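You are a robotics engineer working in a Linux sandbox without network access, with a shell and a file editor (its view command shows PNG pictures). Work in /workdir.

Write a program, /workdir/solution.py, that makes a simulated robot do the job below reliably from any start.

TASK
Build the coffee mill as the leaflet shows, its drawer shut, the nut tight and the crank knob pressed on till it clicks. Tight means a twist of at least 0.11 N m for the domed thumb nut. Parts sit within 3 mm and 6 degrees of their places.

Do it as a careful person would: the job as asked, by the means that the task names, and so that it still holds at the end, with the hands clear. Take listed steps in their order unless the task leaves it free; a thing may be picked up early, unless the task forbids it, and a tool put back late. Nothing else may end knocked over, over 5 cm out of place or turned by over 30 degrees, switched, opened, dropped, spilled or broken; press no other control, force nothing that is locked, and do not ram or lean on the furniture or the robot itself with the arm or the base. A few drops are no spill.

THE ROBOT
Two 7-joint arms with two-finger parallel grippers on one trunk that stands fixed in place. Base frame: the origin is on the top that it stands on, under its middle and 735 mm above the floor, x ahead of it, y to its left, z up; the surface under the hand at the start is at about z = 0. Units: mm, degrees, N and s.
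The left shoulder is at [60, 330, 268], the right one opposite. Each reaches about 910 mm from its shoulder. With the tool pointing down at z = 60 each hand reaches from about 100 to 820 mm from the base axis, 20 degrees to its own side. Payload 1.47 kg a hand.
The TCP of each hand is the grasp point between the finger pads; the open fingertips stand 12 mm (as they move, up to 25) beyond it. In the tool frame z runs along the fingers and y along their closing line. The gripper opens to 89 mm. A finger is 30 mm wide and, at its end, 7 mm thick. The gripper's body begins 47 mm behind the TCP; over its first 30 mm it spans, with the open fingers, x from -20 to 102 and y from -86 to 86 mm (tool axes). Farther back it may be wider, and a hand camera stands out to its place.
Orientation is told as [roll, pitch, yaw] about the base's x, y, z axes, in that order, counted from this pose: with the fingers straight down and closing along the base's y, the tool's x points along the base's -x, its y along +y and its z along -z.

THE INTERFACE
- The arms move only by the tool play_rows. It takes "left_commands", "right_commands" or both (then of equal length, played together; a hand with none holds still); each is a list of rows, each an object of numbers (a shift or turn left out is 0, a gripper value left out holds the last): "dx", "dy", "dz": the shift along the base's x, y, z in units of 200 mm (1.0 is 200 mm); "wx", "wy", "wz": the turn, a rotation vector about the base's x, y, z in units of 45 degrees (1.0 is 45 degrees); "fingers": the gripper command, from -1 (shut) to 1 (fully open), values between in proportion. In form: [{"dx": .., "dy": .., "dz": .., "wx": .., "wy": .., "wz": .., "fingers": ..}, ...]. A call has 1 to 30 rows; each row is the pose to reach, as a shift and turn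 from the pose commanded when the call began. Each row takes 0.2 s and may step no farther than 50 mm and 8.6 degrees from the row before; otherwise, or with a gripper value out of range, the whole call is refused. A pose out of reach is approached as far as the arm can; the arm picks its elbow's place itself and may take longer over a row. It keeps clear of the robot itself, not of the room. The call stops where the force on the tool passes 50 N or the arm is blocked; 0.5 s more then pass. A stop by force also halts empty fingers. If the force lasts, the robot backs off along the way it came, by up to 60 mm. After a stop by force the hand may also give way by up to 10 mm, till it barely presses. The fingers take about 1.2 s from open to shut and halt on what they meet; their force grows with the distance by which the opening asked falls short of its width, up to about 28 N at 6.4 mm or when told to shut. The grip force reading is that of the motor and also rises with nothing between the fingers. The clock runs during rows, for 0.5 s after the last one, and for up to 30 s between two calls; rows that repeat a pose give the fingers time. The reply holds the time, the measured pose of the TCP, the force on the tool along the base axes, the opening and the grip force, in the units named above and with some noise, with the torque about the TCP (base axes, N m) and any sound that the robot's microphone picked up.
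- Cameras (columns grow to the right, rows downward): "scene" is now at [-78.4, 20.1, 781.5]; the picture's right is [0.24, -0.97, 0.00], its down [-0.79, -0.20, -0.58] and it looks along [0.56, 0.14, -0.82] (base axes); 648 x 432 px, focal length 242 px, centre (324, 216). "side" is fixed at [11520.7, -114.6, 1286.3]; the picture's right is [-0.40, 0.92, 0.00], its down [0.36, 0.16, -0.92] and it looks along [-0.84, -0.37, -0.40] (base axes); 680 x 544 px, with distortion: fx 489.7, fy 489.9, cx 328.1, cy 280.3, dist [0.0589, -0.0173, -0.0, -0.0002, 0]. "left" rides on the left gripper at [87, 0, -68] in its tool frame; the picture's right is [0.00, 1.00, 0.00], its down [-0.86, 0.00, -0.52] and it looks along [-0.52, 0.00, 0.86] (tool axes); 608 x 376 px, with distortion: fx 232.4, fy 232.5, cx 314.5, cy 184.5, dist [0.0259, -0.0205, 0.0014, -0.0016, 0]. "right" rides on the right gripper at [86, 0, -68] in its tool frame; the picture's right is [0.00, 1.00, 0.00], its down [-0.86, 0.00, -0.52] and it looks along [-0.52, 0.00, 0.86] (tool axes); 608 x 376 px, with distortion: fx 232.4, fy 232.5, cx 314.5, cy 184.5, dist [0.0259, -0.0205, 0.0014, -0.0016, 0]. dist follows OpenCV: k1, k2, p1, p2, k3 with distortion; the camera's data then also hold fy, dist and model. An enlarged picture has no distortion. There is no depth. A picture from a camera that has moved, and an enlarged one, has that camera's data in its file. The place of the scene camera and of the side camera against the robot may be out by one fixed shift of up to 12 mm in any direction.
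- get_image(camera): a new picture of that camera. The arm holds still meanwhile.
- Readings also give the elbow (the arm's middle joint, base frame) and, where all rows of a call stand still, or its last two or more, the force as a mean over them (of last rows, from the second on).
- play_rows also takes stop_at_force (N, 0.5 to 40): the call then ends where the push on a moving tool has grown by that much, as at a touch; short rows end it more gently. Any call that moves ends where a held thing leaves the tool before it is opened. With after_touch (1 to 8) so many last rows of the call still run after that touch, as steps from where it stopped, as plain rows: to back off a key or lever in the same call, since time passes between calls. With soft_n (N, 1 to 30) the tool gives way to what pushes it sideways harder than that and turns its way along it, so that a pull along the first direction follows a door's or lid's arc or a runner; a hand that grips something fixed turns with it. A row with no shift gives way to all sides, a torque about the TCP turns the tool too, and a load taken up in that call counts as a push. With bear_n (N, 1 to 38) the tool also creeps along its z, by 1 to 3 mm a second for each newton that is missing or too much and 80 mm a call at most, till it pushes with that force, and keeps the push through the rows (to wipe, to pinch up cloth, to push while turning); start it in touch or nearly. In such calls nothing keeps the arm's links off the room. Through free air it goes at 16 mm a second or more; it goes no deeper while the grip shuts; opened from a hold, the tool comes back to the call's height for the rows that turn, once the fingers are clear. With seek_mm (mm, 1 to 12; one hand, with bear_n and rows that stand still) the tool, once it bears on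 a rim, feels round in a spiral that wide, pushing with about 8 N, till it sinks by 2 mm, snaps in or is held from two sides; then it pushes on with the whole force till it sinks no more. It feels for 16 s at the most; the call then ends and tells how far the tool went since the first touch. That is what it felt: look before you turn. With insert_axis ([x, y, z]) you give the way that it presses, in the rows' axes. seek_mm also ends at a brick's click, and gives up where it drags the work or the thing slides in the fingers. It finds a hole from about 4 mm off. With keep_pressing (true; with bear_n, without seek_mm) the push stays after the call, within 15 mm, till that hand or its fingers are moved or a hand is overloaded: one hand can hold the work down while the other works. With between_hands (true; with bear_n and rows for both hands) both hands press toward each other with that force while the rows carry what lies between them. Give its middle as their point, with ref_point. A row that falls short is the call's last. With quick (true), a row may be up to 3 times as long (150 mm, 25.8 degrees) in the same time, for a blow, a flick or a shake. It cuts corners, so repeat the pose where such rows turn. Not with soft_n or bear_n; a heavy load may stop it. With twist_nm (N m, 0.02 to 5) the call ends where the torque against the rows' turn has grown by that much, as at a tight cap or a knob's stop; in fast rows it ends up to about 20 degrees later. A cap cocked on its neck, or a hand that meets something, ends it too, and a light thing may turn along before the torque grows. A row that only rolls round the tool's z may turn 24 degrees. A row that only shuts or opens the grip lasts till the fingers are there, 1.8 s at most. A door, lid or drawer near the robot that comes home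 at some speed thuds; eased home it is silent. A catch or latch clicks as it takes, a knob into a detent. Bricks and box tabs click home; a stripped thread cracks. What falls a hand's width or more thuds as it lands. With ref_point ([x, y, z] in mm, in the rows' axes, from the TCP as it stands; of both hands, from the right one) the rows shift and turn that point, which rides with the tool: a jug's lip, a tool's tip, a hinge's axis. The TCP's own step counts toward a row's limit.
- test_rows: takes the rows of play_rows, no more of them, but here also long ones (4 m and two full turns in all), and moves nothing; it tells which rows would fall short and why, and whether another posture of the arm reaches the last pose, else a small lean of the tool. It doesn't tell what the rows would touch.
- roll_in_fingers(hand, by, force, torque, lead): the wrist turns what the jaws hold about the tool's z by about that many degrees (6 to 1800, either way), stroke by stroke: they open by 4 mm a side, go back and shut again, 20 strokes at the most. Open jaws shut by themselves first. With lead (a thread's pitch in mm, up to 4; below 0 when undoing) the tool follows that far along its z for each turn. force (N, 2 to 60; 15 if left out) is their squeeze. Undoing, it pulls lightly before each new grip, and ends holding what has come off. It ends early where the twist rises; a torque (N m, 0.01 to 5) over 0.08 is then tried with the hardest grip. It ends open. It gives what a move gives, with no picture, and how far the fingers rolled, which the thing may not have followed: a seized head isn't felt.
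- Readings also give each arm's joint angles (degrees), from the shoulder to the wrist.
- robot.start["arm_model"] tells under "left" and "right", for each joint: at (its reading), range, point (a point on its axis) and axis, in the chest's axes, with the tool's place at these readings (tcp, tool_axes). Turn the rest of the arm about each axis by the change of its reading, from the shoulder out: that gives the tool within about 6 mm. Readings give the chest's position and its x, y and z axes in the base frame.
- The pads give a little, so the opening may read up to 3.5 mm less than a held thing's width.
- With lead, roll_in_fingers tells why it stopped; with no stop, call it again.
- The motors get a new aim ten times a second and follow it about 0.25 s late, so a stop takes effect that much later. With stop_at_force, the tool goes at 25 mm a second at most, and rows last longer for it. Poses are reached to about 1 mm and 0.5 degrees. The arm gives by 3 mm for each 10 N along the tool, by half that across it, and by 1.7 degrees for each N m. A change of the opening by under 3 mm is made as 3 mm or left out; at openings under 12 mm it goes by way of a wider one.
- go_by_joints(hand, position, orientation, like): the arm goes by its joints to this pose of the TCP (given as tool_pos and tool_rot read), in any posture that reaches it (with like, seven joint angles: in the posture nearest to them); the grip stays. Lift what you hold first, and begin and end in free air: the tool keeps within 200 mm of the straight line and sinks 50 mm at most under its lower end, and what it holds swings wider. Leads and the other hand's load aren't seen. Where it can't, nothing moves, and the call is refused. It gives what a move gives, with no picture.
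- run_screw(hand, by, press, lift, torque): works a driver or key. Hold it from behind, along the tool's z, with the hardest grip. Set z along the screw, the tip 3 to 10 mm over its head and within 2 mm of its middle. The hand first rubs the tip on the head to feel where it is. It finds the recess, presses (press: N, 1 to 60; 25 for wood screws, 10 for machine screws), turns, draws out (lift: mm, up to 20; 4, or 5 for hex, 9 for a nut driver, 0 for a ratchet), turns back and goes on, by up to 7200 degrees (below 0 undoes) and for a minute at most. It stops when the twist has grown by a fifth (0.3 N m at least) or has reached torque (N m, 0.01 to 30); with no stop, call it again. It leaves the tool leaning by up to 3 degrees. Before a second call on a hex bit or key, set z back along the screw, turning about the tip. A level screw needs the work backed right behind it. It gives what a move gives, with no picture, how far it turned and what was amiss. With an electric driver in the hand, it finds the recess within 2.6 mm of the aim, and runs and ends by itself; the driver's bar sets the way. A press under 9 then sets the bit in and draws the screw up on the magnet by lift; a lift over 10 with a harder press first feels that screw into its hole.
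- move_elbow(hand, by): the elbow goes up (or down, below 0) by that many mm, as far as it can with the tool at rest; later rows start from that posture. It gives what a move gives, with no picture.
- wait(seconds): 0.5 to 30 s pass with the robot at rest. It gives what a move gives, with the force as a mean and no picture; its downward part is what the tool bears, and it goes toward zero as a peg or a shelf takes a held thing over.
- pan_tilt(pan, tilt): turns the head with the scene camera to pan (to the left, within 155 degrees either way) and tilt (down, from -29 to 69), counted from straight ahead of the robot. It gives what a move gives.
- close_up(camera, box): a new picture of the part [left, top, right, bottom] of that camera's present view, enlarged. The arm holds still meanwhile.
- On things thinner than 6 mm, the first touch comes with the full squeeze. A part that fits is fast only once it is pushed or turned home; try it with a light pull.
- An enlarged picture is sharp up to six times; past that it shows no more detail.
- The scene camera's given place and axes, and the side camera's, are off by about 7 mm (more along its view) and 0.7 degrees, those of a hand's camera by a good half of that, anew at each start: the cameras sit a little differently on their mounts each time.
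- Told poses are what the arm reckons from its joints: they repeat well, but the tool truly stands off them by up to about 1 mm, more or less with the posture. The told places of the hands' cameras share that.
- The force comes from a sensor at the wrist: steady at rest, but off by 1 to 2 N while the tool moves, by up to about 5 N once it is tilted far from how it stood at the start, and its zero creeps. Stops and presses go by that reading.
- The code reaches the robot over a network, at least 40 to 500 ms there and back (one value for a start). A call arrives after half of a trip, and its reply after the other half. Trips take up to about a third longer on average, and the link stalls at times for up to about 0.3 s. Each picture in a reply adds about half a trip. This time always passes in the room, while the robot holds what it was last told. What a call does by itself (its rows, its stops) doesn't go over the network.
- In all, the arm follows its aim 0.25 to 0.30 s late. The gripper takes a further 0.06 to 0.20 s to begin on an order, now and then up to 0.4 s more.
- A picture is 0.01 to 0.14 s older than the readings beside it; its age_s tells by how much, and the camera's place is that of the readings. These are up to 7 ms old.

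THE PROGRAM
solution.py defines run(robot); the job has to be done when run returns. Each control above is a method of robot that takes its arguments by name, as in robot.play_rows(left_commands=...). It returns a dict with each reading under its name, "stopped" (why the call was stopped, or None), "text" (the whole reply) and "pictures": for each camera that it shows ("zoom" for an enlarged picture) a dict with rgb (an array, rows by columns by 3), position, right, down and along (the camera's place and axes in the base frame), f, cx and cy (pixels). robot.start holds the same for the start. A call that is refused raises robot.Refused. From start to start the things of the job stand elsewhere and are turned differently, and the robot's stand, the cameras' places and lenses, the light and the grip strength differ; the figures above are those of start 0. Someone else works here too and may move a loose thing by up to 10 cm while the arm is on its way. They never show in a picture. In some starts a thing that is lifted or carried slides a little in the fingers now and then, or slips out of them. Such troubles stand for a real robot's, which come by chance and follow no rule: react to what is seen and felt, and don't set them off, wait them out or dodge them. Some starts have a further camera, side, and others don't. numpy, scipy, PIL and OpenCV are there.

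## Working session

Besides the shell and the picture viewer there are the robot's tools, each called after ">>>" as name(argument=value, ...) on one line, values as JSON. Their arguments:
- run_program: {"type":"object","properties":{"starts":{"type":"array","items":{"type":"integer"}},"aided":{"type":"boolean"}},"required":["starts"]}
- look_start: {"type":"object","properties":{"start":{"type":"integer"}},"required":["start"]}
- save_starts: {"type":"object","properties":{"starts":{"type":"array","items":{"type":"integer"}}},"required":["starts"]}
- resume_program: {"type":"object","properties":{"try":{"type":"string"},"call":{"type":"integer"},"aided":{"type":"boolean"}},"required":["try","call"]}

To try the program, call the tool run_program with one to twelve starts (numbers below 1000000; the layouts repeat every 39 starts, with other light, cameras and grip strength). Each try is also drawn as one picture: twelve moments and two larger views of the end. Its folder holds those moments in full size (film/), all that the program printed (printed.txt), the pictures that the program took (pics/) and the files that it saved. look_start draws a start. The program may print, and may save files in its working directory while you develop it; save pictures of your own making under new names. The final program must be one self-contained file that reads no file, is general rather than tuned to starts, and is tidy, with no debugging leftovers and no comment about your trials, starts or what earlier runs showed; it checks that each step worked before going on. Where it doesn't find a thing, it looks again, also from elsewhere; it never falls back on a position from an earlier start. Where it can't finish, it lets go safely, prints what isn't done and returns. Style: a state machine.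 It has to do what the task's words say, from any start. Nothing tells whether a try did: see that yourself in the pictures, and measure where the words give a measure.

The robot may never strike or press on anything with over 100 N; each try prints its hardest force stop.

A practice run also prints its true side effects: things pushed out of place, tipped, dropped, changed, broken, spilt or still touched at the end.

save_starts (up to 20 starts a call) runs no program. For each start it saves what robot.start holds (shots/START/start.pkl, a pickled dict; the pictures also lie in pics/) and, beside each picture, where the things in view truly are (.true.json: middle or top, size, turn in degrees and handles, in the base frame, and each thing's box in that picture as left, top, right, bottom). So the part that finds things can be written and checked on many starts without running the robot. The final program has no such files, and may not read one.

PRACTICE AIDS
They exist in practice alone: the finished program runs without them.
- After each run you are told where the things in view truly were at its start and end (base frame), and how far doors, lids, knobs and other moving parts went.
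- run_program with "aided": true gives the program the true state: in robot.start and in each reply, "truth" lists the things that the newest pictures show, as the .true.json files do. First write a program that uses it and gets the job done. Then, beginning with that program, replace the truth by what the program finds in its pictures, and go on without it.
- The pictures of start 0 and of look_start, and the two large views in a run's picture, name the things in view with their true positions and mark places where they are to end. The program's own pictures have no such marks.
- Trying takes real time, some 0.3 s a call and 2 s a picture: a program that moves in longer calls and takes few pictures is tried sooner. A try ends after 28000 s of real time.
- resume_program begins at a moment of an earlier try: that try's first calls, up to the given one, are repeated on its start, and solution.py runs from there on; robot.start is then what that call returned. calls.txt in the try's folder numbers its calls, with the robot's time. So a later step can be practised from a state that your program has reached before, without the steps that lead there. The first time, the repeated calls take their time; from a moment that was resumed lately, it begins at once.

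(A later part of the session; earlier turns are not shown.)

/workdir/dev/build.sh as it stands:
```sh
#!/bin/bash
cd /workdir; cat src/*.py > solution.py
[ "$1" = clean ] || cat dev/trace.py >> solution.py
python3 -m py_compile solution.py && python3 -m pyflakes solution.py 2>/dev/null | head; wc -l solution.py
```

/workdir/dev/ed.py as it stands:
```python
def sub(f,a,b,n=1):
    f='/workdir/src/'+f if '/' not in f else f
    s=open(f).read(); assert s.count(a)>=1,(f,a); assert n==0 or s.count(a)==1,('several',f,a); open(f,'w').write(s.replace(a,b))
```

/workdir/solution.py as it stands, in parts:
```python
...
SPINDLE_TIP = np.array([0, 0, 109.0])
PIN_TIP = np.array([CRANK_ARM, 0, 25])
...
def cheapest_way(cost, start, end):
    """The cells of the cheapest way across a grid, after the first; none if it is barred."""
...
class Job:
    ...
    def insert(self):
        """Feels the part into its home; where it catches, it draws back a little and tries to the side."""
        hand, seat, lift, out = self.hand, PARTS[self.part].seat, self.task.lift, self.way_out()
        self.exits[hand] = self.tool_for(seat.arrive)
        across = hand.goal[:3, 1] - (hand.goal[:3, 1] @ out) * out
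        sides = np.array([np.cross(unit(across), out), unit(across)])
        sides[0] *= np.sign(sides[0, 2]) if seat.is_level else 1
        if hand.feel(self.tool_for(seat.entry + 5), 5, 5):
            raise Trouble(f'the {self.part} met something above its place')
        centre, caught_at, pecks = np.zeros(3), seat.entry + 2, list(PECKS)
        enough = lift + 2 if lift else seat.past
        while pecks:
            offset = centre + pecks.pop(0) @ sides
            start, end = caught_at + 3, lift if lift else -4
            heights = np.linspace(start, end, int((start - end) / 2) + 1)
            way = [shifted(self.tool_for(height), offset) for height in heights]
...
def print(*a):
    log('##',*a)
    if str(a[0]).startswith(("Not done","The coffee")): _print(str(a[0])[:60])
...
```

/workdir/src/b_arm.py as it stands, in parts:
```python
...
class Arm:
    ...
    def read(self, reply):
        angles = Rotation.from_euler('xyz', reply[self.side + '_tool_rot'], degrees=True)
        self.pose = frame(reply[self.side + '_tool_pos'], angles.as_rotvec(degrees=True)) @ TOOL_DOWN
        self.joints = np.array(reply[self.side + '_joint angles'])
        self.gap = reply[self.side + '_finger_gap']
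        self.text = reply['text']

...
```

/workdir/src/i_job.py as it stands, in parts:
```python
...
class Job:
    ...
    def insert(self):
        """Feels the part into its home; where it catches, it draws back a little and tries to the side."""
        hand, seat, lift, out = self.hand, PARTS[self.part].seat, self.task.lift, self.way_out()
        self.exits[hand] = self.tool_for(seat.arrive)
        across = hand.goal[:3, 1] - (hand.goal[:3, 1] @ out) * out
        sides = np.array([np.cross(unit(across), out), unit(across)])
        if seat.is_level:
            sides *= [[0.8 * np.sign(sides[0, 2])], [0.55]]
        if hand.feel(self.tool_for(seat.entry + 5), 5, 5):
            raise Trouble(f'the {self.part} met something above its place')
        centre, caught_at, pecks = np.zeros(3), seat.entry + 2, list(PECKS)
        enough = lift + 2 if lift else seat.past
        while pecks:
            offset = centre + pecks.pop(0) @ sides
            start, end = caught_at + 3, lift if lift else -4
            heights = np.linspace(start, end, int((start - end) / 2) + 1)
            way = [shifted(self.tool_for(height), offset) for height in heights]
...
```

View /tmp/a.png

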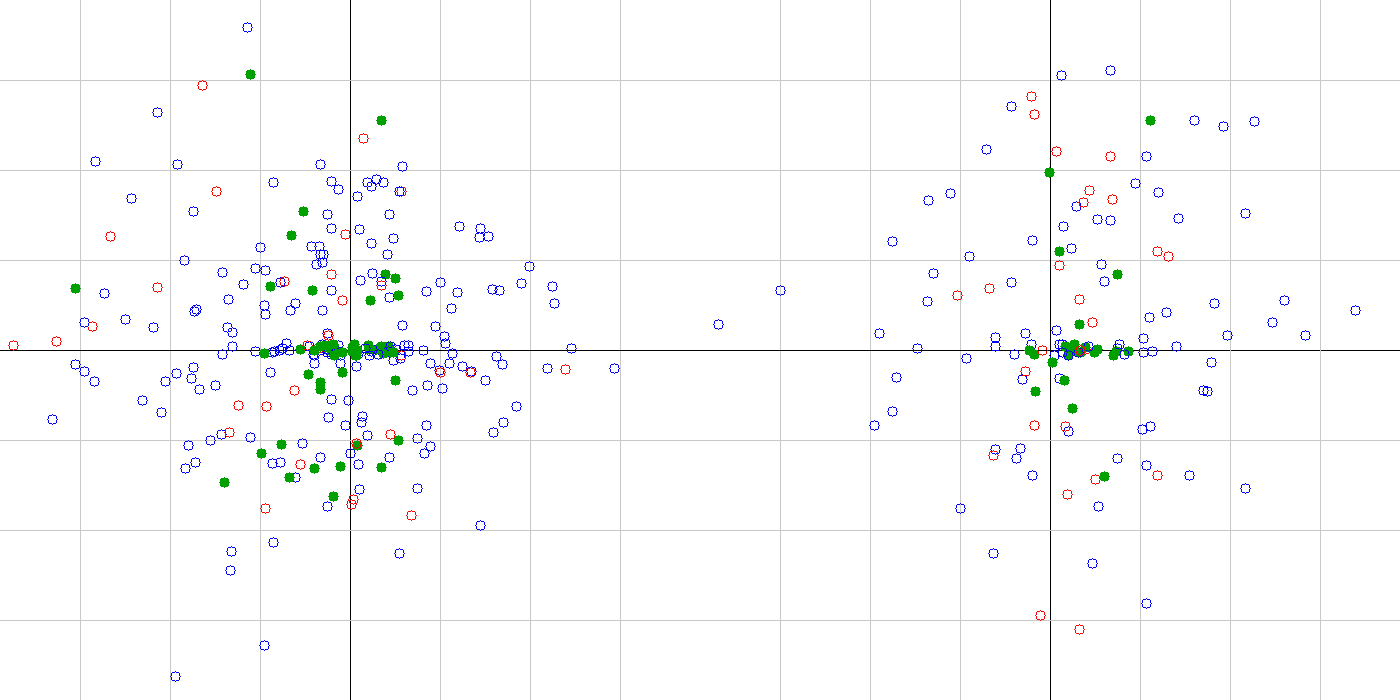

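```bash
cd /workdir && grep -n "0.45$\|mean() > 0.45\|lean, miss\|0.1 \* np.sin" src/*.py; cat > /tmp/e.py <<'EOF'
exec(open('/workdir/dev/ed.py').read())
sub('i_job.py', """        sides[0] *= np.sign(sides[0, 2]) if seat.is_level else 1
""", """        if seat.is_level:
            sides *= [[0.8 * np.sign(sides[0, 2])], [0.55]]
""")
EOF
python3 /tmp/e.py; awk 'length>120' src/*.py; cat src/a_base.py src/c_shapes.py
```

```text
src/h_look.py:99:        return self.view(['case']).shows(carry(self.bench['case'], LANDMARKS['case'])).mean() > 0.45
src/i_job.py:154:        self.view_mill(SPINDLE_TIP + 70 * Z, 240, (0.1 * np.sin(self.attempts), 0.15, -1))
src/i_job.py:552:        lean, miss = ((carry(crank, point) - carry(case, point)) * (1, 1, 0) for point in (SPINDLE_TIP, PIN_TIP))
"""Builds the coffee mill of the leaflet with the nearer arm and its hand camera; the other arm helps."""
import itertools
from collections import Counter
from contextlib import suppress
from dataclasses import dataclass
from enum import Enum, auto
from functools import cache, cached_property

import cv2
import numpy as np
from scipy import ndimage, sparse
from scipy.spatial.transform import Rotation

# ---------------------------------------------------------------- poses (4 x 4, mm and degrees)

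X, Y, Z = np.eye(3)
TOOL_DOWN = np.diag([-1.0, 1.0, -1.0, 1.0])


class Trouble(Exception):
    """A step did not work; the state machine looks again and decides what to do."""


class Slipped(Trouble):
    """The held part has left the fingers."""


class Twisted(Trouble):
    """The held part has taken another attitude in the fingers."""


class Refused(Trouble):
    """The robot would not make a move."""


class CaseMoved(Trouble):
    """The case is not where it was."""


def frame(at=(0, 0, 0), turn=(0, 0, 0)):
    pose = np.eye(4)
    pose[:3, :3] = Rotation.from_rotvec(np.array(turn, float), degrees=True).as_matrix()
    pose[:3, 3] = at
    return pose


def spun(turn):
    return frame(turn=turn)


def over(axis, *angles):
    return [spun(angle * axis) for angle in angles]


def turned_about(pose, point, turn):
    return frame(point, turn) @ frame(-np.array(point)) @ pose


def placed(pose, at):
    pose = pose.copy()
    pose[:3, 3] = at
    return pose


def shifted(pose, by):
    return placed(pose, pose[:3, 3] + by)


def inverse(pose):
    return np.linalg.inv(pose)


def carry(pose, points):
    return np.asarray(points, float) @ np.swapaxes(pose[..., :3, :3], -1, -2) + (
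        pose[:3, 3] if pose.ndim == 2 else pose[:, None, :3, 3])


def turn_between(start, end):
    return Rotation.from_matrix(end[..., :3, :3] @ np.swapaxes(start[..., :3, :3], -1, -2)).as_rotvec(degrees=True)


def blend(start, end, share):
    turned = spun(share * turn_between(start, end)) @ start
    return placed(turned, start[:3, 3] + share * (end[:3, 3] - start[:3, 3]))


def norm(vectors):
    return np.linalg.norm(vectors, axis=-1)


def unit(vectors):
    return vectors / (norm(vectors)[..., None] + 1e-12)


def heading(vector):
    return np.degrees(np.arctan2(vector[..., 1], vector[..., 0]))


def wrapped(angle, period=360):
    return (angle + period / 2) % period - period / 2


def from_vertical(direction):
    return np.degrees(np.arccos(np.clip(unit(direction)[..., 2], -1, 1)))


def pointing_down(yaw, tilt=0.0, roll=0.0):
    """Tool axes. A positive tilt lowers the hand camera, a roll lowers one finger."""
    return spun(yaw * Z) @ spun(-tilt * Y) @ spun(roll * X) @ TOOL_DOWN


def line(start, end, step=45.0, turn_step=8.0):
    count = int(max(norm(end[:3, 3] - start[:3, 3]) / step, norm(turn_between(start, end)) / turn_step)) + 1
    return [blend(start, end, (i + 1) / count) for i in range(count)]


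# ---------------------------------------------------------------- shapes

def box_distance(points, half):
    beyond = np.abs(points) - half
    return norm(np.maximum(beyond, 0)) + np.minimum(beyond.max(-1), 0)


class Block:
    faces = np.array([[0, 2, 3, 1], [4, 5, 7, 6], [0, 1, 5, 4], [2, 6, 7, 3], [0, 4, 6, 2], [1, 3, 7, 5]])

    def __init__(self, xs, ys, zs, pose=np.eye(4)):
        self.pose = pose @ frame(np.mean([xs, ys, zs], 1))
        self.half = np.ptp([xs, ys, zs], axis=1) / 2
        self.corners = carry(self.pose, self.half * np.array(list(itertools.product((-1, 1), repeat=3)))[:, ::-1])

    def distance(self, points):
        return box_distance(carry(inverse(self.pose), points), self.half)


class Turned:
    """A body of revolution about z; its profile of (radius, height) runs counterclockwise."""

    def __init__(self, profile, pose=np.eye(4), sides=32):
        self.pose, self.profile = pose, np.array(profile, float)
        angles = np.arange(sides) * 2 * np.pi / sides
        rings = [(max(radius, 1e-3), z) for radius, z in profile]
        self.corners = carry(pose, [(r * np.cos(angle), r * np.sin(angle), z) for r, z in rings for angle in angles])
        mesh = np.arange(len(self.corners)).reshape(-1, sides)
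        faces = np.stack([mesh, np.roll(mesh, -1, 1), np.roll(mesh, (-1, -1), (0, 1)), np.roll(mesh, -1, 0)], -1)
        self.faces = (faces if profile[0][0] else faces[:-1]).reshape(-1, 4)

    def distance(self, points):
        local = carry(inverse(self.pose), points)
        offset = np.c_[norm(local[:, :2]) + 1e-6, local[:, 2] + 1e-6][:, None] - self.profile
        run = np.roll(self.profile, -1, 0) - self.profile
        share = np.clip((offset * run).sum(2) / (run * run).sum(1), 0, 1)
        level = offset[..., 1] / (run[:, 1] + 1e-12)
        crossings = ((level >= 0) & (level < 1) & (level * run[:, 0] > offset[..., 0])).sum(1)
        return norm(offset - share[..., None] * run).min(1) * np.where(crossings % 2, -1, 1)


class Shape:
    """A union of solids, with samples along its edges and over its skin."""

    def __init__(self, *solids, spacing=2.0):
        self.solids, self.sketches = solids, {}
        self.corners = np.vstack([solid.corners for solid in solids])
        firsts = np.cumsum([0] + [len(solid.corners) for solid in solids])
        faces = np.vstack([solid.faces + first for solid, first in zip(solids, firsts)])
        self.middle = (self.corners.max(0) + self.corners.min(0)) / 2
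        self.half = self.corners.max(0) - self.middle
        self.radius = norm(self.corners - self.middle).max()
        self.triangles = self.corners[np.vstack([faces[:, :3], faces[:, [0, 2, 3]]])]
        quads = self.corners[faces]
        areas = np.cross(quads[:, 2] - quads[:, 0], quads[:, 3] - quads[:, 1]) / 2
        self.sample_edges(faces, unit(areas), spacing)
        chance = np.random.default_rng(0)
        a, b, c, d = quads[chance.choice(len(quads), 200, p=norm(areas) / norm(areas).sum())].transpose(1, 0, 2)
        u, v = chance.random((2, 200, 1))
        self.skin = (1 - v) * ((1 - u) * a + u * b) + v * ((1 - u) * d + u * c)

    def sample_edges(self, faces, normals, spacing):
        owners, samples = {}, []
        for face, normal in zip(faces, normals):
            for ends in zip(face, np.roll(face, -1)):
                owners.setdefault(tuple(sorted(ends)), []).append(normal)
        for (first, last), pair in owners.items():
            run = self.corners[last] - self.corners[first]
            count = int(np.ceil((norm(run) - 0.05) / spacing))
            samples += [(self.corners[first] + (i + 0.5) / count * run, run / count, *pair) for i in range(count)]
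        points, runs, left, right = np.array(samples).transpose(1, 0, 2)
        in_corner = self.distance(points + 0.3 * (left + right)) < 0
        aside = 0.3 * (left - right)
        in_seam = np.minimum(self.distance(points + aside), self.distance(points - aside)) < 0
        real = in_corner | ~in_seam | ((left * right).sum(1) > 0.1)
        self.points, self.runs, self.left, self.right = points[real], runs[real], left[real], right[real]

    def distance(self, points):
        return np.min([solid.distance(points) for solid in self.solids], 0)

    def hides(self, eye, points):
        """Which of the points lie behind the shape."""
        fans, rays = self.triangles - eye, points - eye
        sides = np.cross(np.roll(fans, -1, 1), np.roll(fans, -2, 1))
        volume = (fans[:, 0] * sides[:, 0]).sum(1)
        facing = volume < -1e-6
        shares = (sides[facing] / volume[facing, None, None]) @ rays.T
        return ((shares.min(1) >= 0) & (shares.sum(1) > 1 + 0.5 / norm(rays))).any(0)

    def outline(self, eye):
        """The samples of the silhouette and of the sharp edges that this eye sees, and the edges' runs there."""
        left, right = (((eye - self.points) * normals).sum(1) > 0 for normals in (self.left, self.right))
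        sharp = (self.left * self.right).sum(1) < 0.75
        shown = np.flatnonzero((left != right) | (sharp & left))
        shown = shown[~self.hides(eye, self.points[shown])]
        return self.points[shown], self.runs[shown]

    def sketch(self, eye):
        """A thinned outline, remembered for about this direction of view."""
        direction = tuple(np.round(6 * unit(eye - self.middle)))
        if direction not in self.sketches:
            points, runs = self.outline(self.middle + 400 * unit(np.array(direction)))
            every = np.linspace(0, len(points) - 1, min(len(points), 70)).astype(int)
            self.sketches[direction] = points[every], runs[every]
        return self.sketches[direction]


FINGER_BALLS = np.array(
    [(x, 3.5, -back, 3.5) for x in (-11.5, -5.75, 0, 5.75, 11.5) for back in (3.5, 10, 18, 27, 35)]
    + [(x, 8, -back, 6) for x in (-2, 2) for back in (17, 27, 38)]
    + [(0, out, -back, 10) for out, back in ((9, 46), (23, 55), (39, 62))])
BODY_BALLS = np.array(
    [(x, y, -61, 14) for x in (-13, 0, 13) for y in (-29, -7, 7, 29)]
    + [(x, side * y, -92, radius) for x, y, radius in ((0, 14, 33), (-44, 12, 24)) for side in (-1, 1)]
    + [(0, 0, -125, 44), (0, 0, -165, 48), (45, 0, -101, 10), (62, 0, -91, 10), (92, 0, -76, 23)])


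def hand_balls(poses, gaps):
    """The centres and radii of balls that fill the gripper and its camera, at each pose and opening."""
    gaps = np.broadcast_to(gaps, len(poses))[:, None, None]
    finger = FINGER_BALLS[:, :3] + gaps / 2 * Y + finger_reach(gaps) * Z
    body = np.broadcast_to(BODY_BALLS[:, :3], (len(poses), len(BODY_BALLS), 3))
    radii = np.r_[FINGER_BALLS[:, 3], FINGER_BALLS[:, 3], BODY_BALLS[:, 3]]
    return carry(poses, np.hstack([finger, finger * (1, -1, 1), body])), radii


def fingertips(gap, grow=0.0):
    """The solids of the two fingertips, as the camera sees them."""
    sizes = ((14.7, 0, 2.1, 2.3), (15.6, 2.1, 7.1, 2.55), (7.3, 7.1, 14.1, 11.4))
    return [Block((-half - grow, half + grow), (gap / 2 + inner - grow / 2, gap / 2 + outer + grow),
                  (finger_reach(gap) - 39, finger_reach(gap) - short + grow), spun(turn * Z))
            for half, inner, outer, short in sizes for turn in (0, 180)]


def gripper_screen(gap):
    links = [Block((-12, 12), (min(gap / 2, gap / 4 + 7), gap / 2 + 50), (-46, finger_reach(gap) - 39), side)
             for side in over(Z, 0, 180)]
    return Shape(*fingertips(gap, 0.8), *links, Block((-20, 20), (-80, 80), (-110, -46)), spacing=100)
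```

```bash
cd /workdir && grep -n -A1 "if seat.is_level:" src/i_job.py; cat > /tmp/e.py <<'EOF'
exec(open('/workdir/dev/ed.py').read())
sub('i_job.py', "for point in (SPINDLE_TIP, PIN_TIP))", "for point in ((0, 0, 0), PIN_TIP))")
EOF
python3 /tmp/e.py; awk 'length>120' src/*.py; dev/build.sh clean && cp solution.py /tmp/final_v3.py && rm -rf /tmp/src_v3 && cp -r src /tmp/src_v3; grep -n "open(\|pickle\|truth\|import os" solution.py; grep -c ndimage solution.py
```

```text
404:        if seat.is_level:
405-            sides *= [[0.8 * np.sign(sides[0, 2])], [0.55]]
2143 solution.py
1
```

```bash
cd /workdir && sed -i 's/^from scipy import ndimage, sparse$/from scipy import sparse/' src/a_base.py && dev/build.sh clean && cp solution.py /tmp/final_v3.py && rm -rf /tmp/src_v3 && cp -r src /tmp/src_v3 && python3 - <<'EOF'
import ast,re,collections,sys
sys.path.insert(0,'/workdir'); import solution as s, numpy as np
print(s.cheapest_way(np.ones((3,3)),(0,0),(2,2)))
t=open('/workdir/solution.py').read(); words=collections.Counter(re.findall(r'\w+',t)); names=set()
for n in ast.walk(ast.parse(t)):
    if isinstance(n,(ast.FunctionDef,ast.ClassDef)): names.add(n.name)
    if isinstance(n,ast.Name) and isinstance(n.ctx,ast.Store): names.add(n.id)
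    if isinstance(n,ast.Attribute) and isinstance(n.ctx,ast.Store): names.add(n.attr)
    if isinstance(n,ast.alias): names.add(n.asname or n.name)
    if isinstance(n,ast.arg): names.add(n.arg)
print('used once:',sorted(n for n in names if words[n]==1))
EOF
```

```text
2143 solution.py
[np.int32(4), np.int32(8)]
used once: ['__getitem__', 'aim', 'align', 'find_case', 'finish', 'locate', 'pick', 'recover', 'review']
```

>>> run_program(starts=[624,627,630,633,636,639,642,645,648,651,654,657])

```text
start 624: the program ran to its end; ended at 1059 s after 465 calls; force stops 0; side effects: none; picture: runs/053_start624/film.png
truly, at the start (base frame, mm): grounds drawer middle [578.0, 355.0, 34.0], turned -90.0 degrees; mill spindle middle [715.0, 108.0, 73.0], turned 180.0 degrees; cone burr middle [745.0, 62.0, 22.0], turned -176.0 degrees; ring burr middle [863.0, 302.0, 24.0], turned -93.0 degrees; bean hopper middle [385.0, 108.0, 31.0], turned 180.0 degrees; copper hopper lid middle [244.0, 122.0, 21.0], turned -94.0 degrees; setting ring middle [183.0, 219.0, 13.0], turned 13.0 degrees; mill crank middle [228.0, 336.0, 22.0], turned 139.0 degrees; domed thumb nut middle [657.0, 290.0, 19.0], turned 46.0 degrees; wooden crank knob middle [484.0, 296.0, 21.0], turned -92.0 degrees; coffee mill leaflet middle [555.0, -63.0, 142.0], turned 180.0 degrees; inlaid mill case middle [555.0, 152.0, 58.0], turned 180.0 degrees; coffee mill board middle [555.0, 108.0, 14.0], turned 180.0 degrees
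truly, at the end (base frame, mm): grounds drawer middle [554.0, 170.0, 44.0], turned -180.0 degrees; ring burr middle [555.0, 152.0, 102.0], turned -68.0 degrees; bean hopper middle [554.0, 153.0, 129.0], turned 113.0 degrees; copper hopper lid middle [555.0, 153.0, 157.0], turned -64.0 degrees; setting ring middle [555.0, 153.0, 173.0], turned 116.0 degrees; mill crank middle [516.0, 153.0, 191.0], turned -180.0 degrees; domed thumb nut middle [555.0, 153.0, 196.0], turned -19.0 degrees; wooden crank knob middle [477.0, 153.0, 204.0], turned 128.0 degrees
Done: put in the drawer
Done: shut the drawer
Done: set in the spindle
PICK: the fingers closed to 0.0 mm on the cone
Done: put on the cone burr
Done: put on the ring burr
Done: put on the hopper
Done: put on the lid
Done: put on the setting ring
Done: put on the crank
Done: put on the nut
Done: tighten the nut
Done: put on the knob
Done: click the knob home
Done: see that the drawer is still shut
Done: turn the crank as the leaflet shows
The coffee mill is built.

start 627: the program ran to its end; ended at 4064 s after 1772 calls; force stops 0; side effects: none; picture: runs/053_start627/film.png
truly, at the start (base frame, mm): grounds drawer middle [402.0, -257.0, 34.0], turned -85.0 degrees; mill spindle middle [385.0, -108.0, 73.0], turned 0.0 degrees; cone burr middle [265.0, -116.0, 22.0], turned 136.0 degrees; ring burr middle [385.0, -356.0, 24.0], turned -93.0 degrees; bean hopper middle [714.0, -131.0, 31.0], turned 163.0 degrees; copper hopper lid middle [882.0, -69.0, 21.0], turned 126.0 degrees; setting ring middle [532.0, -378.0, 13.0], turned 11.0 degrees; mill crank middle [533.0, -360.0, 30.0], turned -140.0 degrees; domed thumb nut middle [796.0, -190.0, 19.0], turned 98.0 degrees; wooden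 crank knob middle [599.0, -269.0, 21.0], turned -113.0 degrees; coffee mill leaflet middle [545.0, 63.0, 142.0], turned 0.0 degrees; inlaid mill case middle [545.0, -152.0, 58.0], turned 0.0 degrees; coffee mill board middle [545.0, -108.0, 14.0], turned 0.0 degrees
truly, at the end (base frame, mm): grounds drawer middle [546.0, -171.0, 44.0], turned 0.0 degrees; mill spindle middle [545.0, -153.0, 134.0], turned 173.0 degrees; cone burr middle [545.0, -154.0, 103.0], turned 110.0 degrees; ring burr middle [545.0, -153.0, 102.0], turned -59.0 degrees; bean hopper middle [545.0, -153.0, 129.0], turned 178.0 degrees; copper hopper lid middle [544.0, -152.0, 157.0], turned 150.0 degrees; setting ring middle [544.0, -152.0, 173.0], turned 42.0 degrees; mill crank middle [583.0, -153.0, 191.0], turned 0.0 degrees; domed thumb nut middle [545.0, -153.0, 196.0], turned -88.0 degrees; wooden crank knob middle [623.0, -152.0, 204.0], turned -11.0 degrees
PICK: the crank is not as it was seen
PICK: the crank is not as it was seen
PICK: the crank is not as it was seen
PICK: the crank lies otherwise than it seemed
PICK: the crank lies otherwise than it seemed
Done: put in the drawer
Done: shut the drawer
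Done: set in the spindle
Done: put on the cone burr
PICK: the fingers closed to 0.0 mm on the ring burr
Done: put on the ring burr
Done: put on the hopper
Done: put on the lid
PICK: the setting ring is not as it was seen
Done: put on the setting ring
Done: put on the crank
Done: put on the nut
Done: tighten the nut
Done: put on the knob
Done: click the knob home
Done: see that the drawer is still shut
Done: turn the crank as the leaflet shows
The coffee mill is built.

start 630: the program ran to its end; ended at 1600 s after 722 calls; force stops 0; side effects: none; picture: runs/053_start630/film.png
truly, at the start (base frame, mm): grounds drawer middle [354.0, -258.0, 34.0], turned -5.0 degrees; mill spindle middle [385.0, -108.0, 73.0], turned 0.0 degrees; cone burr middle [452.0, -111.0, 22.0], turned 103.0 degrees; ring burr middle [232.0, -246.0, 24.0], turned -124.0 degrees; bean hopper middle [710.0, -123.0, 31.0], turned 6.0 degrees; copper hopper lid middle [839.0, -39.0, 21.0], turned -136.0 degrees; setting ring middle [469.0, -373.0, 13.0], turned 134.0 degrees; mill crank middle [888.0, -258.0, 22.0], turned 103.0 degrees; domed thumb nut middle [551.0, -252.0, 19.0], turned -160.0 degrees; wooden crank knob middle [527.0, -380.0, 21.0], turned 169.0 degrees; coffee mill leaflet middle [545.0, 63.0, 142.0], turned 0.0 degrees; inlaid mill case middle [545.0, -152.0, 58.0], turned 0.0 degrees; coffee mill board middle [545.0, -108.0, 14.0], turned 0.0 degrees
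truly, at the end (base frame, mm): grounds drawer middle [544.0, -171.0, 44.0], turned 0.0 degrees; mill spindle middle [545.0, -152.0, 134.0], turned 172.0 degrees; cone burr middle [545.0, -153.0, 103.0], turned 39.0 degrees; ring burr middle [545.0, -153.0, 102.0], turned 124.0 degrees; bean hopper middle [545.0, -153.0, 129.0], turned 17.0 degrees; copper hopper lid middle [545.0, -152.0, 157.0], turned 172.0 degrees; setting ring middle [545.0, -152.0, 173.0], turned 145.0 degrees; mill crank middle [584.0, -152.0, 191.0], turned 0.0 degrees; domed thumb nut middle [546.0, -152.0, 196.0], turned -89.0 degrees; wooden crank knob middle [624.0, -151.0, 203.0], turned 43.0 degrees
SET_ASIDE: the knob slipped out of the fingers
Done: put in the drawer
Done: shut the drawer
Done: set in the spindle
Done: put on the cone burr
ALIGN: the ring burr slipped out of the fingers
ALIGN: the ring burr slipped out of the fingers
ALIGN: the ring burr slipped out of the fingers
Done: put on the ring burr
Done: put on the hopper
Done: put on the lid
Done: put on the setting ring
PICK: the crank slipped out of the fingers
Done: put on the crank
Done: put on the nut
Done: tighten the nut
Done: put on the knob
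Done: click the knob home
Done: see that the drawer is still shut
Done: turn the crank as the leaflet shows
The coffee mill is built.

start 633: the program ran to its end; ended at 1195 s after 479 calls; force stops 0; side effects: none; picture: runs/053_start633/film.png
truly, at the start (base frame, mm): grounds drawer middle [448.0, -293.0, 34.0], turned -6.0 degrees; mill spindle middle [385.0, -108.0, 73.0], turned 0.0 degrees; cone burr middle [229.0, -49.0, 22.0], turned -146.0 degrees; ring burr middle [350.0, -258.0, 24.0], turned 112.0 degrees; bean hopper middle [705.0, -97.0, 31.0], turned 96.0 degrees; copper hopper lid middle [850.0, -117.0, 21.0], turned 109.0 degrees; setting ring middle [626.0, -274.0, 13.0], turned -135.0 degrees; mill crank middle [627.0, -339.0, 22.0], turned 75.0 degrees; domed thumb nut middle [556.0, -320.0, 19.0], turned 174.0 degrees; wooden crank knob middle [907.0, -229.0, 21.0], turned 172.0 degrees; coffee mill leaflet middle [545.0, 63.0, 142.0], turned 0.0 degrees; inlaid mill case middle [545.0, -152.0, 58.0], turned 0.0 degrees; coffee mill board middle [545.0, -108.0, 14.0], turned 0.0 degrees
truly, at the end (base frame, mm): grounds drawer middle [546.0, -171.0, 44.0], turned 0.0 degrees; mill spindle middle [545.0, -153.0, 134.0], turned 172.0 degrees; cone burr middle [545.0, -153.0, 103.0], turned -40.0 degrees; ring burr middle [545.0, -154.0, 102.0], turned 150.0 degrees; bean hopper middle [544.0, -154.0, 129.0], turned 104.0 degrees; copper hopper lid middle [544.0, -153.0, 157.0], turned 38.0 degrees; setting ring middle [544.0, -152.0, 173.0], turned -55.0 degrees; mill crank middle [583.0, -153.0, 191.0], turned 0.0 degrees; domed thumb nut middle [545.0, -153.0, 196.0], turned -40.0 degrees; wooden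 crank knob middle [623.0, -153.0, 204.0], turned -88.0 degrees
Done: put in the drawer
Done: shut the drawer
Done: set in the spindle
Done: put on the cone burr
Done: put on the ring burr
Done: put on the hopper
Done: put on the lid
Done: put on the setting ring
Done: put on the crank
Done: put on the nut
Done: tighten the nut
Done: put on the knob
Done: click the knob home
Done: see that the drawer is still shut
Done: turn the crank as the leaflet shows
The coffee mill is built.

start 636: the program ran to its end; ended at 1239 s after 539 calls; force stops 0; side effects: none; picture: runs/053_start636/film.png
truly, at the start (base frame, mm): grounds drawer middle [321.0, -280.0, 34.0], turned -23.0 degrees; mill spindle middle [385.0, -108.0, 73.0], turned 0.0 degrees; cone burr middle [438.0, -79.0, 22.0], turned -143.0 degrees; ring burr middle [506.0, -316.0, 24.0], turned -86.0 degrees; bean hopper middle [715.0, -108.0, 31.0], turned 0.0 degrees; copper hopper lid middle [878.0, -117.0, 21.0], turned -58.0 degrees; setting ring middle [748.0, -212.0, 13.0], turned 28.0 degrees; mill crank middle [656.0, -378.0, 22.0], turned -166.0 degrees; domed thumb nut middle [633.0, -273.0, 19.0], turned 117.0 degrees; wooden crank knob middle [577.0, -275.0, 21.0], turned -137.0 degrees; coffee mill leaflet middle [545.0, 63.0, 142.0], turned 0.0 degrees; inlaid mill case middle [545.0, -152.0, 58.0], turned 0.0 degrees
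truly, at the end (base frame, mm): grounds drawer middle [546.0, -171.0, 44.0], turned 0.0 degrees; mill spindle middle [544.0, -154.0, 133.0], turned 172.0 degrees; cone burr middle [545.0, -154.0, 103.0], turned 147.0 degrees; ring burr middle [545.0, -153.0, 102.0], turned -178.0 degrees; bean hopper middle [545.0, -154.0, 129.0], turned 15.0 degrees; copper hopper lid middle [544.0, -153.0, 157.0], turned -124.0 degrees; setting ring middle [544.0, -153.0, 173.0], turned 65.0 degrees; mill crank middle [583.0, -153.0, 191.0], turned 0.0 degrees; domed thumb nut middle [544.0, -154.0, 196.0], turned 175.0 degrees; wooden crank knob middle [622.0, -153.0, 204.0], turned -101.0 degrees
PICK: the fingers closed to 18.0 mm on the drawer
Done: put in the drawer
Done: shut the drawer
Done: set in the spindle
Done: put on the cone burr
Done: put on the ring burr
Done: put on the hopper
Done: put on the lid
Done: put on the setting ring
Done: put on the crank
Done: put on the nut
Done: tighten the nut
Done: put on the knob
Done: click the knob home
Done: see that the drawer is still shut
Done: turn the crank as the leaflet shows
The coffee mill is built.

start 639: the program ran to its end; ended at 1078 s after 485 calls; force stops 0; side effects: none; picture: runs/053_start639/film.png
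truly, at the start (base frame, mm): grounds drawer middle [723.0, 332.0, 34.0], turned -2.0 degrees; mill spindle middle [715.0, 108.0, 73.0], turned -180.0 degrees; ring burr middle [800.0, 279.0, 24.0], turned 104.0 degrees; bean hopper middle [385.0, 108.0, 31.0], turned -180.0 degrees; copper hopper lid middle [245.0, 94.0, 21.0], turned -150.0 degrees; setting ring middle [224.0, 353.0, 13.0], turned -137.0 degrees; mill crank middle [383.0, 241.0, 22.0], turned 90.0 degrees; domed thumb nut middle [194.0, 300.0, 19.0], turned -34.0 degrees; wooden crank knob middle [511.0, 346.0, 21.0], turned 61.0 degrees; coffee mill leaflet middle [555.0, -63.0, 142.0], turned 180.0 degrees; inlaid mill case middle [555.0, 152.0, 58.0], turned 180.0 degrees; coffee mill board middle [555.0, 108.0, 14.0], turned 180.0 degrees
truly, at the end (base frame, mm): grounds drawer middle [554.0, 171.0, 44.0], turned -180.0 degrees; mill spindle middle [555.0, 153.0, 134.0], turned 173.0 degrees; ring burr middle [555.0, 152.0, 102.0], turned 28.0 degrees; bean hopper middle [555.0, 152.0, 129.0], turned 155.0 degrees; copper hopper lid middle [555.0, 152.0, 157.0], turned -113.0 degrees; setting ring middle [555.0, 152.0, 173.0], turned -82.0 degrees; mill crank middle [515.0, 152.0, 190.0], turned -180.0 degrees; domed thumb nut middle [554.0, 152.0, 196.0], turned 116.0 degrees; wooden crank knob middle [476.0, 152.0, 203.0], turned -162.0 degrees
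Done: put in the drawer
Done: shut the drawer
Done: set in the spindle
Done: put on the cone burr
Done: put on the ring burr
Done: put on the hopper
Done: put on the lid
Done: put on the setting ring
Done: put on the crank
Done: put on the nut
Done: tighten the nut
ALIGN: the knob slipped out of the fingers
Done: put on the knob
Done: click the knob home
Done: see that the drawer is still shut
Done: turn the crank as the leaflet shows
The coffee mill is built.

start 642: the program ran to its end; ended at 1779 s after 742 calls; force stops 0; side effects: none; picture: runs/053_start642/film.png
truly, at the start (base frame, mm): grounds drawer middle [268.0, -273.0, 34.0], turned -93.0 degrees; mill spindle middle [385.0, -108.0, 73.0], turned 0.0 degrees; cone burr middle [205.0, -84.0, 22.0], turned -125.0 degrees; ring burr middle [357.0, -167.0, 24.0], turned -31.0 degrees; bean hopper middle [704.0, -138.0, 31.0], turned 5.0 degrees; copper hopper lid middle [888.0, -70.0, 21.0], turned -38.0 degrees; setting ring middle [644.0, -328.0, 13.0], turned -75.0 degrees; mill crank middle [430.0, -320.0, 22.0], turned 146.0 degrees; domed thumb nut middle [628.0, -383.0, 19.0], turned -180.0 degrees; wooden crank knob middle [769.0, -297.0, 21.0], turned 17.0 degrees; coffee mill leaflet middle [545.0, 63.0, 142.0], turned 0.0 degrees; inlaid mill case middle [545.0, -152.0, 58.0], turned 0.0 degrees; coffee mill board middle [545.0, -108.0, 14.0], turned 0.0 degrees
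truly, at the end (base frame, mm): grounds drawer middle [546.0, -171.0, 44.0], turned 0.0 degrees; mill spindle middle [544.0, -153.0, 133.0], turned -8.0 degrees; cone burr middle [545.0, -153.0, 103.0], turned 20.0 degrees; ring burr middle [545.0, -152.0, 102.0], turned -163.0 degrees; bean hopper middle [544.0, -153.0, 129.0], turned 12.0 degrees; copper hopper lid middle [544.0, -154.0, 157.0], turned 36.0 degrees; setting ring middle [544.0, -154.0, 173.0], turned -39.0 degrees; mill crank middle [583.0, -154.0, 191.0], turned 0.0 degrees; domed thumb nut middle [545.0, -153.0, 196.0], turned -37.0 degrees; wooden crank knob middle [623.0, -154.0, 204.0], turned -111.0 degrees
Done: put in the drawer
Done: shut the drawer
ALIGN: the spindle slipped out of the fingers
Done: set in the spindle
Done: put on the cone burr
Done: put on the ring burr
Done: put on the hopper
Done: put on the lid
Done: put on the setting ring
Done: put on the crank
Done: put on the nut
Done: tighten the nut
Done: put on the knob
Done: click the knob home
Done: see that the drawer is still shut
Done: turn the crank as the leaflet shows
The coffee mill is built.

start 645: the program ran to its end; ended at 1139 s after 490 calls; force stops 0; side effects: none; picture: runs/053_start645/film.png
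truly, at the start (base frame, mm): grounds drawer middle [699.0, 232.0, 34.0], turned 109.0 degrees; mill spindle middle [715.0, 108.0, 73.0], turned -180.0 degrees; cone burr middle [887.0, 95.0, 22.0], turned -139.0 degrees; ring burr middle [823.0, 334.0, 24.0], turned 60.0 degrees; bean hopper middle [404.0, 117.0, 31.0], turned 111.0 degrees; copper hopper lid middle [233.0, 40.0, 21.0], turned 171.0 degrees; setting ring middle [327.0, 308.0, 13.0], turned -57.0 degrees; mill crank middle [509.0, 354.0, 22.0], turned 52.0 degrees; domed thumb nut middle [271.0, 276.0, 19.0], turned 117.0 degrees; wooden crank knob middle [251.0, 196.0, 21.0], turned 162.0 degrees; coffee mill leaflet middle [555.0, -63.0, 142.0], turned 180.0 degrees; inlaid mill case middle [555.0, 152.0, 58.0], turned 180.0 degrees; coffee mill board middle [555.0, 108.0, 14.0], turned 180.0 degrees
truly, at the end (base frame, mm): grounds drawer middle [556.0, 171.0, 44.0], turned -180.0 degrees; mill spindle middle [555.0, 153.0, 133.0], turned 172.0 degrees; cone burr middle [556.0, 153.0, 103.0], turned 90.0 degrees; ring burr middle [556.0, 153.0, 102.0], turned 89.0 degrees; bean hopper middle [555.0, 152.0, 129.0], turned 89.0 degrees; copper hopper lid middle [555.0, 153.0, 157.0], turned -145.0 degrees; setting ring middle [555.0, 153.0, 173.0], turned -54.0 degrees; mill crank middle [517.0, 153.0, 191.0], turned 180.0 degrees; domed thumb nut middle [555.0, 153.0, 196.0], turned -172.0 degrees; wooden crank knob middle [477.0, 154.0, 204.0], turned -129.0 degrees
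Done: put in the drawer
Done: shut the drawer
Done: set in the spindle
Done: put on the cone burr
Done: put on the ring burr
Done: put on the hopper
Done: put on the lid
Done: put on the setting ring
Done: put on the crank
Done: put on the nut
Done: tighten the nut
Done: put on the knob
Done: click the knob home
Done: see that the drawer is still shut
Done: turn the crank as the leaflet shows
The coffee mill is built.

start 648: the program ran to its end; ended at 1241 s after 545 calls; force stops 0; side effects: none; picture: runs/053_start648/film.png
truly, at the start (base frame, mm): grounds drawer middle [267.0, -307.0, 34.0], turned 125.0 degrees; mill spindle middle [385.0, -108.0, 73.0], turned 0.0 degrees; cone burr middle [219.0, -119.0, 22.0], turned -93.0 degrees; ring burr middle [494.0, -353.0, 24.0], turned -178.0 degrees; bean hopper middle [732.0, -100.0, 31.0], turned -83.0 degrees; copper hopper lid middle [874.0, -88.0, 21.0], turned 147.0 degrees; setting ring middle [574.0, -361.0, 13.0], turned 163.0 degrees; mill crank middle [895.0, -254.0, 26.0], turned 155.0 degrees; domed thumb nut middle [598.0, -272.0, 19.0], turned 152.0 degrees; wooden crank knob middle [897.0, -326.0, 21.0], turned -33.0 degrees; coffee mill leaflet middle [545.0, 63.0, 142.0], turned 0.0 degrees; inlaid mill case middle [545.0, -152.0, 58.0], turned 0.0 degrees; coffee mill board middle [545.0, -108.0, 14.0], turned 0.0 degrees
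truly, at the end (base frame, mm): grounds drawer middle [546.0, -171.0, 44.0], turned 0.0 degrees; mill spindle middle [545.0, -153.0, 134.0], turned 173.0 degrees; cone burr middle [545.0, -153.0, 103.0], turned -158.0 degrees; ring burr middle [545.0, -153.0, 102.0], turned -158.0 degrees; bean hopper middle [543.0, -153.0, 129.0], turned -68.0 degrees; copper hopper lid middle [544.0, -153.0, 157.0], turned 83.0 degrees; setting ring middle [544.0, -153.0, 173.0], turned -83.0 degrees; mill crank middle [583.0, -153.0, 191.0], turned 0.0 degrees; domed thumb nut middle [545.0, -153.0, 196.0], turned -97.0 degrees; wooden crank knob middle [623.0, -153.0, 204.0], turned -129.0 degrees
Done: put in the drawer
Done: shut the drawer
Done: set in the spindle
PICK: the fingers closed to 0.0 mm on the cone
Done: put on the cone burr
Done: put on the ring burr
Done: put on the hopper
Done: put on the lid
Done: put on the setting ring
Done: put on the crank
Done: put on the nut
Done: tighten the nut
Done: put on the knob
Done: click the knob home
Done: see that the drawer is still shut
Done: turn the crank as the leaflet shows
The coffee mill is built.

start 651: the program ran to its end; ended at 1410 s after 632 calls; force stops 0; side effects: none; picture: runs/053_start651/film.png
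truly, at the start (base frame, mm): grounds drawer middle [196.0, -198.0, 34.0], turned 179.0 degrees; mill spindle middle [385.0, -108.0, 73.0], turned 0.0 degrees; cone burr middle [351.0, -70.0, 22.0], turned 174.0 degrees; ring burr middle [494.0, -306.0, 24.0], turned -165.0 degrees; bean hopper middle [695.0, -140.0, 31.0], turned 51.0 degrees; copper hopper lid middle [892.0, -116.0, 21.0], turned -120.0 degrees; setting ring middle [590.0, -331.0, 13.0], turned 177.0 degrees; mill crank middle [605.0, -354.0, 26.0], turned 34.0 degrees; domed thumb nut middle [749.0, -261.0, 19.0], turned -52.0 degrees; wooden crank knob middle [621.0, -263.0, 21.0], turned 37.0 degrees; coffee mill leaflet middle [545.0, 63.0, 142.0], turned 0.0 degrees; inlaid mill case middle [545.0, -152.0, 58.0], turned 0.0 degrees; coffee mill board middle [545.0, -108.0, 14.0], turned 0.0 degrees
truly, at the end (base frame, mm): grounds drawer middle [544.0, -171.0, 44.0], turned 0.0 degrees; mill spindle middle [544.0, -154.0, 133.0], turned 172.0 degrees; cone burr middle [544.0, -153.0, 103.0], turned -57.0 degrees; ring burr middle [545.0, -153.0, 102.0], turned 99.0 degrees; bean hopper middle [543.0, -153.0, 129.0], turned 70.0 degrees; copper hopper lid middle [544.0, -153.0, 157.0], turned -98.0 degrees; setting ring middle [544.0, -153.0, 173.0], turned 70.0 degrees; mill crank middle [583.0, -154.0, 191.0], turned -1.0 degrees; domed thumb nut middle [545.0, -154.0, 196.0], turned 138.0 degrees; wooden crank knob middle [623.0, -154.0, 204.0], turned -81.0 degrees
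PICK: the crank lies otherwise than it seemed
Done: put in the drawer
Done: shut the drawer
Done: set in the spindle
Done: put on the cone burr
Done: put on the ring burr
Done: put on the hopper
PICK: the lid is caught on something
Done: put on the lid
Done: put on the setting ring
Done: put on the crank
Done: put on the nut
Done: tighten the nut
Done: put on the knob
Done: click the knob home
Done: see that the drawer is still shut
Done: turn the crank as the leaflet shows
The coffee mill is built.

start 654: the program ran to its end; ended at 737 s after 398 calls; force stops 0; side effects: none; picture: runs/053_start654/film.png
truly, at the start (base frame, mm): grounds drawer middle [261.0, -223.0, 34.0], turned 173.0 degrees; mill spindle middle [385.0, -108.0, 73.0], turned 0.0 degrees; cone burr middle [252.0, -118.0, 22.0], turned -120.0 degrees; ring burr middle [257.0, -330.0, 24.0], turned -172.0 degrees; bean hopper middle [703.0, -148.0, 31.0], turned -44.0 degrees; copper hopper lid middle [879.0, -115.0, 21.0], turned -47.0 degrees; setting ring middle [676.0, -278.0, 13.0], turned -179.0 degrees; mill crank middle [624.0, -381.0, 22.0], turned -1.0 degrees; domed thumb nut middle [616.0, -265.0, 19.0], turned 60.0 degrees; wooden crank knob middle [593.0, -315.0, 21.0], turned -9.0 degrees; coffee mill leaflet middle [545.0, 63.0, 142.0], turned 0.0 degrees; inlaid mill case middle [545.0, -152.0, 58.0], turned 0.0 degrees
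truly, at the end (base frame, mm): grounds drawer middle [261.0, -223.0, 34.0], turned 173.0 degrees; mill spindle middle [385.0, -108.0, 73.0], turned 0.0 degrees; cone burr middle [252.0, -118.0, 22.0], turned -120.0 degrees; ring burr middle [257.0, -330.0, 24.0], turned -172.0 degrees; bean hopper middle [703.0, -148.0, 31.0], turned -44.0 degrees; copper hopper lid middle [879.0, -115.0, 21.0], turned -47.0 degrees; setting ring middle [676.0, -278.0, 13.0], turned -179.0 degrees; mill crank middle [624.0, -381.0, 22.0], turned -1.0 degrees; domed thumb nut middle [616.0, -265.0, 19.0], turned 60.0 degrees; wooden crank knob middle [593.0, -315.0, 21.0], turned -9.0 degrees
PICK: a pose was out of reach
PICK: a pose was out of reach
PICK: a pose was out of reach
PICK: a pose was out of reach
PICK: a pose was out of reach
PICK: a pose was out of reach
PICK: a pose was out of reach
PICK: a pose was out of reach
PICK: a pose was out of reach
PICK: a pose was out of reach
PICK: a pose was out of reach
Not done: put in the drawer; shut the drawer; set in the spindle; put on the cone burr; put on the ring burr; put on the hopper; put on the lid; put on the setting ring; put on the crank; put on the nut; tighten the nut; put on the knob; click the knob home; see that the drawer is still shut; turn the crank as the leaflet shows

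start 657: the program ran to its end; ended at 1048 s after 470 calls; force stops 0; side effects: none; picture: runs/053_start657/film.png
truly, at the start (base frame, mm): grounds drawer middle [435.0, -309.0, 34.0], turned 40.0 degrees; mill spindle middle [385.0, -108.0, 73.0], turned 0.0 degrees; cone burr middle [224.0, -101.0, 22.0], turned -26.0 degrees; ring burr middle [215.0, -156.0, 24.0], turned -86.0 degrees; bean hopper middle [691.0, -100.0, 31.0], turned -170.0 degrees; copper hopper lid middle [846.0, -112.0, 21.0], turned -45.0 degrees; setting ring middle [575.0, -367.0, 13.0], turned 95.0 degrees; mill crank middle [868.0, -304.0, 22.0], turned -177.0 degrees; domed thumb nut middle [617.0, -290.0, 19.0], turned 127.0 degrees; wooden crank knob middle [686.0, -269.0, 21.0], turned 102.0 degrees; coffee mill leaflet middle [545.0, 63.0, 142.0], turned 0.0 degrees; inlaid mill case middle [545.0, -152.0, 58.0], turned 0.0 degrees; coffee mill board middle [545.0, -108.0, 14.0], turned 0.0 degrees
truly, at the end (base frame, mm): grounds drawer middle [546.0, -171.0, 44.0], turned 0.0 degrees; mill spindle middle [545.0, -153.0, 134.0], turned 172.0 degrees; cone burr middle [545.0, -153.0, 103.0], turned -56.0 degrees; ring burr middle [545.0, -153.0, 102.0], turned 104.0 degrees; bean hopper middle [544.0, -154.0, 129.0], turned -161.0 degrees; copper hopper lid middle [544.0, -153.0, 157.0], turned -113.0 degrees; setting ring middle [544.0, -153.0, 173.0], turned -139.0 degrees; mill crank middle [583.0, -153.0, 191.0], turned 0.0 degrees; domed thumb nut middle [545.0, -153.0, 196.0], turned -174.0 degrees; wooden crank knob middle [623.0, -153.0, 204.0], turned -104.0 degrees
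Done: put in the drawer
Done: shut the drawer
Done: set in the spindle
Done: put on the cone burr
Done: put on the ring burr
Done: put on the hopper
Done: put on the lid
Done: put on the setting ring
Done: put on the crank
Done: put on the nut
Done: tighten the nut
Done: put on the knob
Done: click the knob home
Done: see that the drawer is still shut
Done: turn the crank as the leaflet shows
The coffee mill is built.
```

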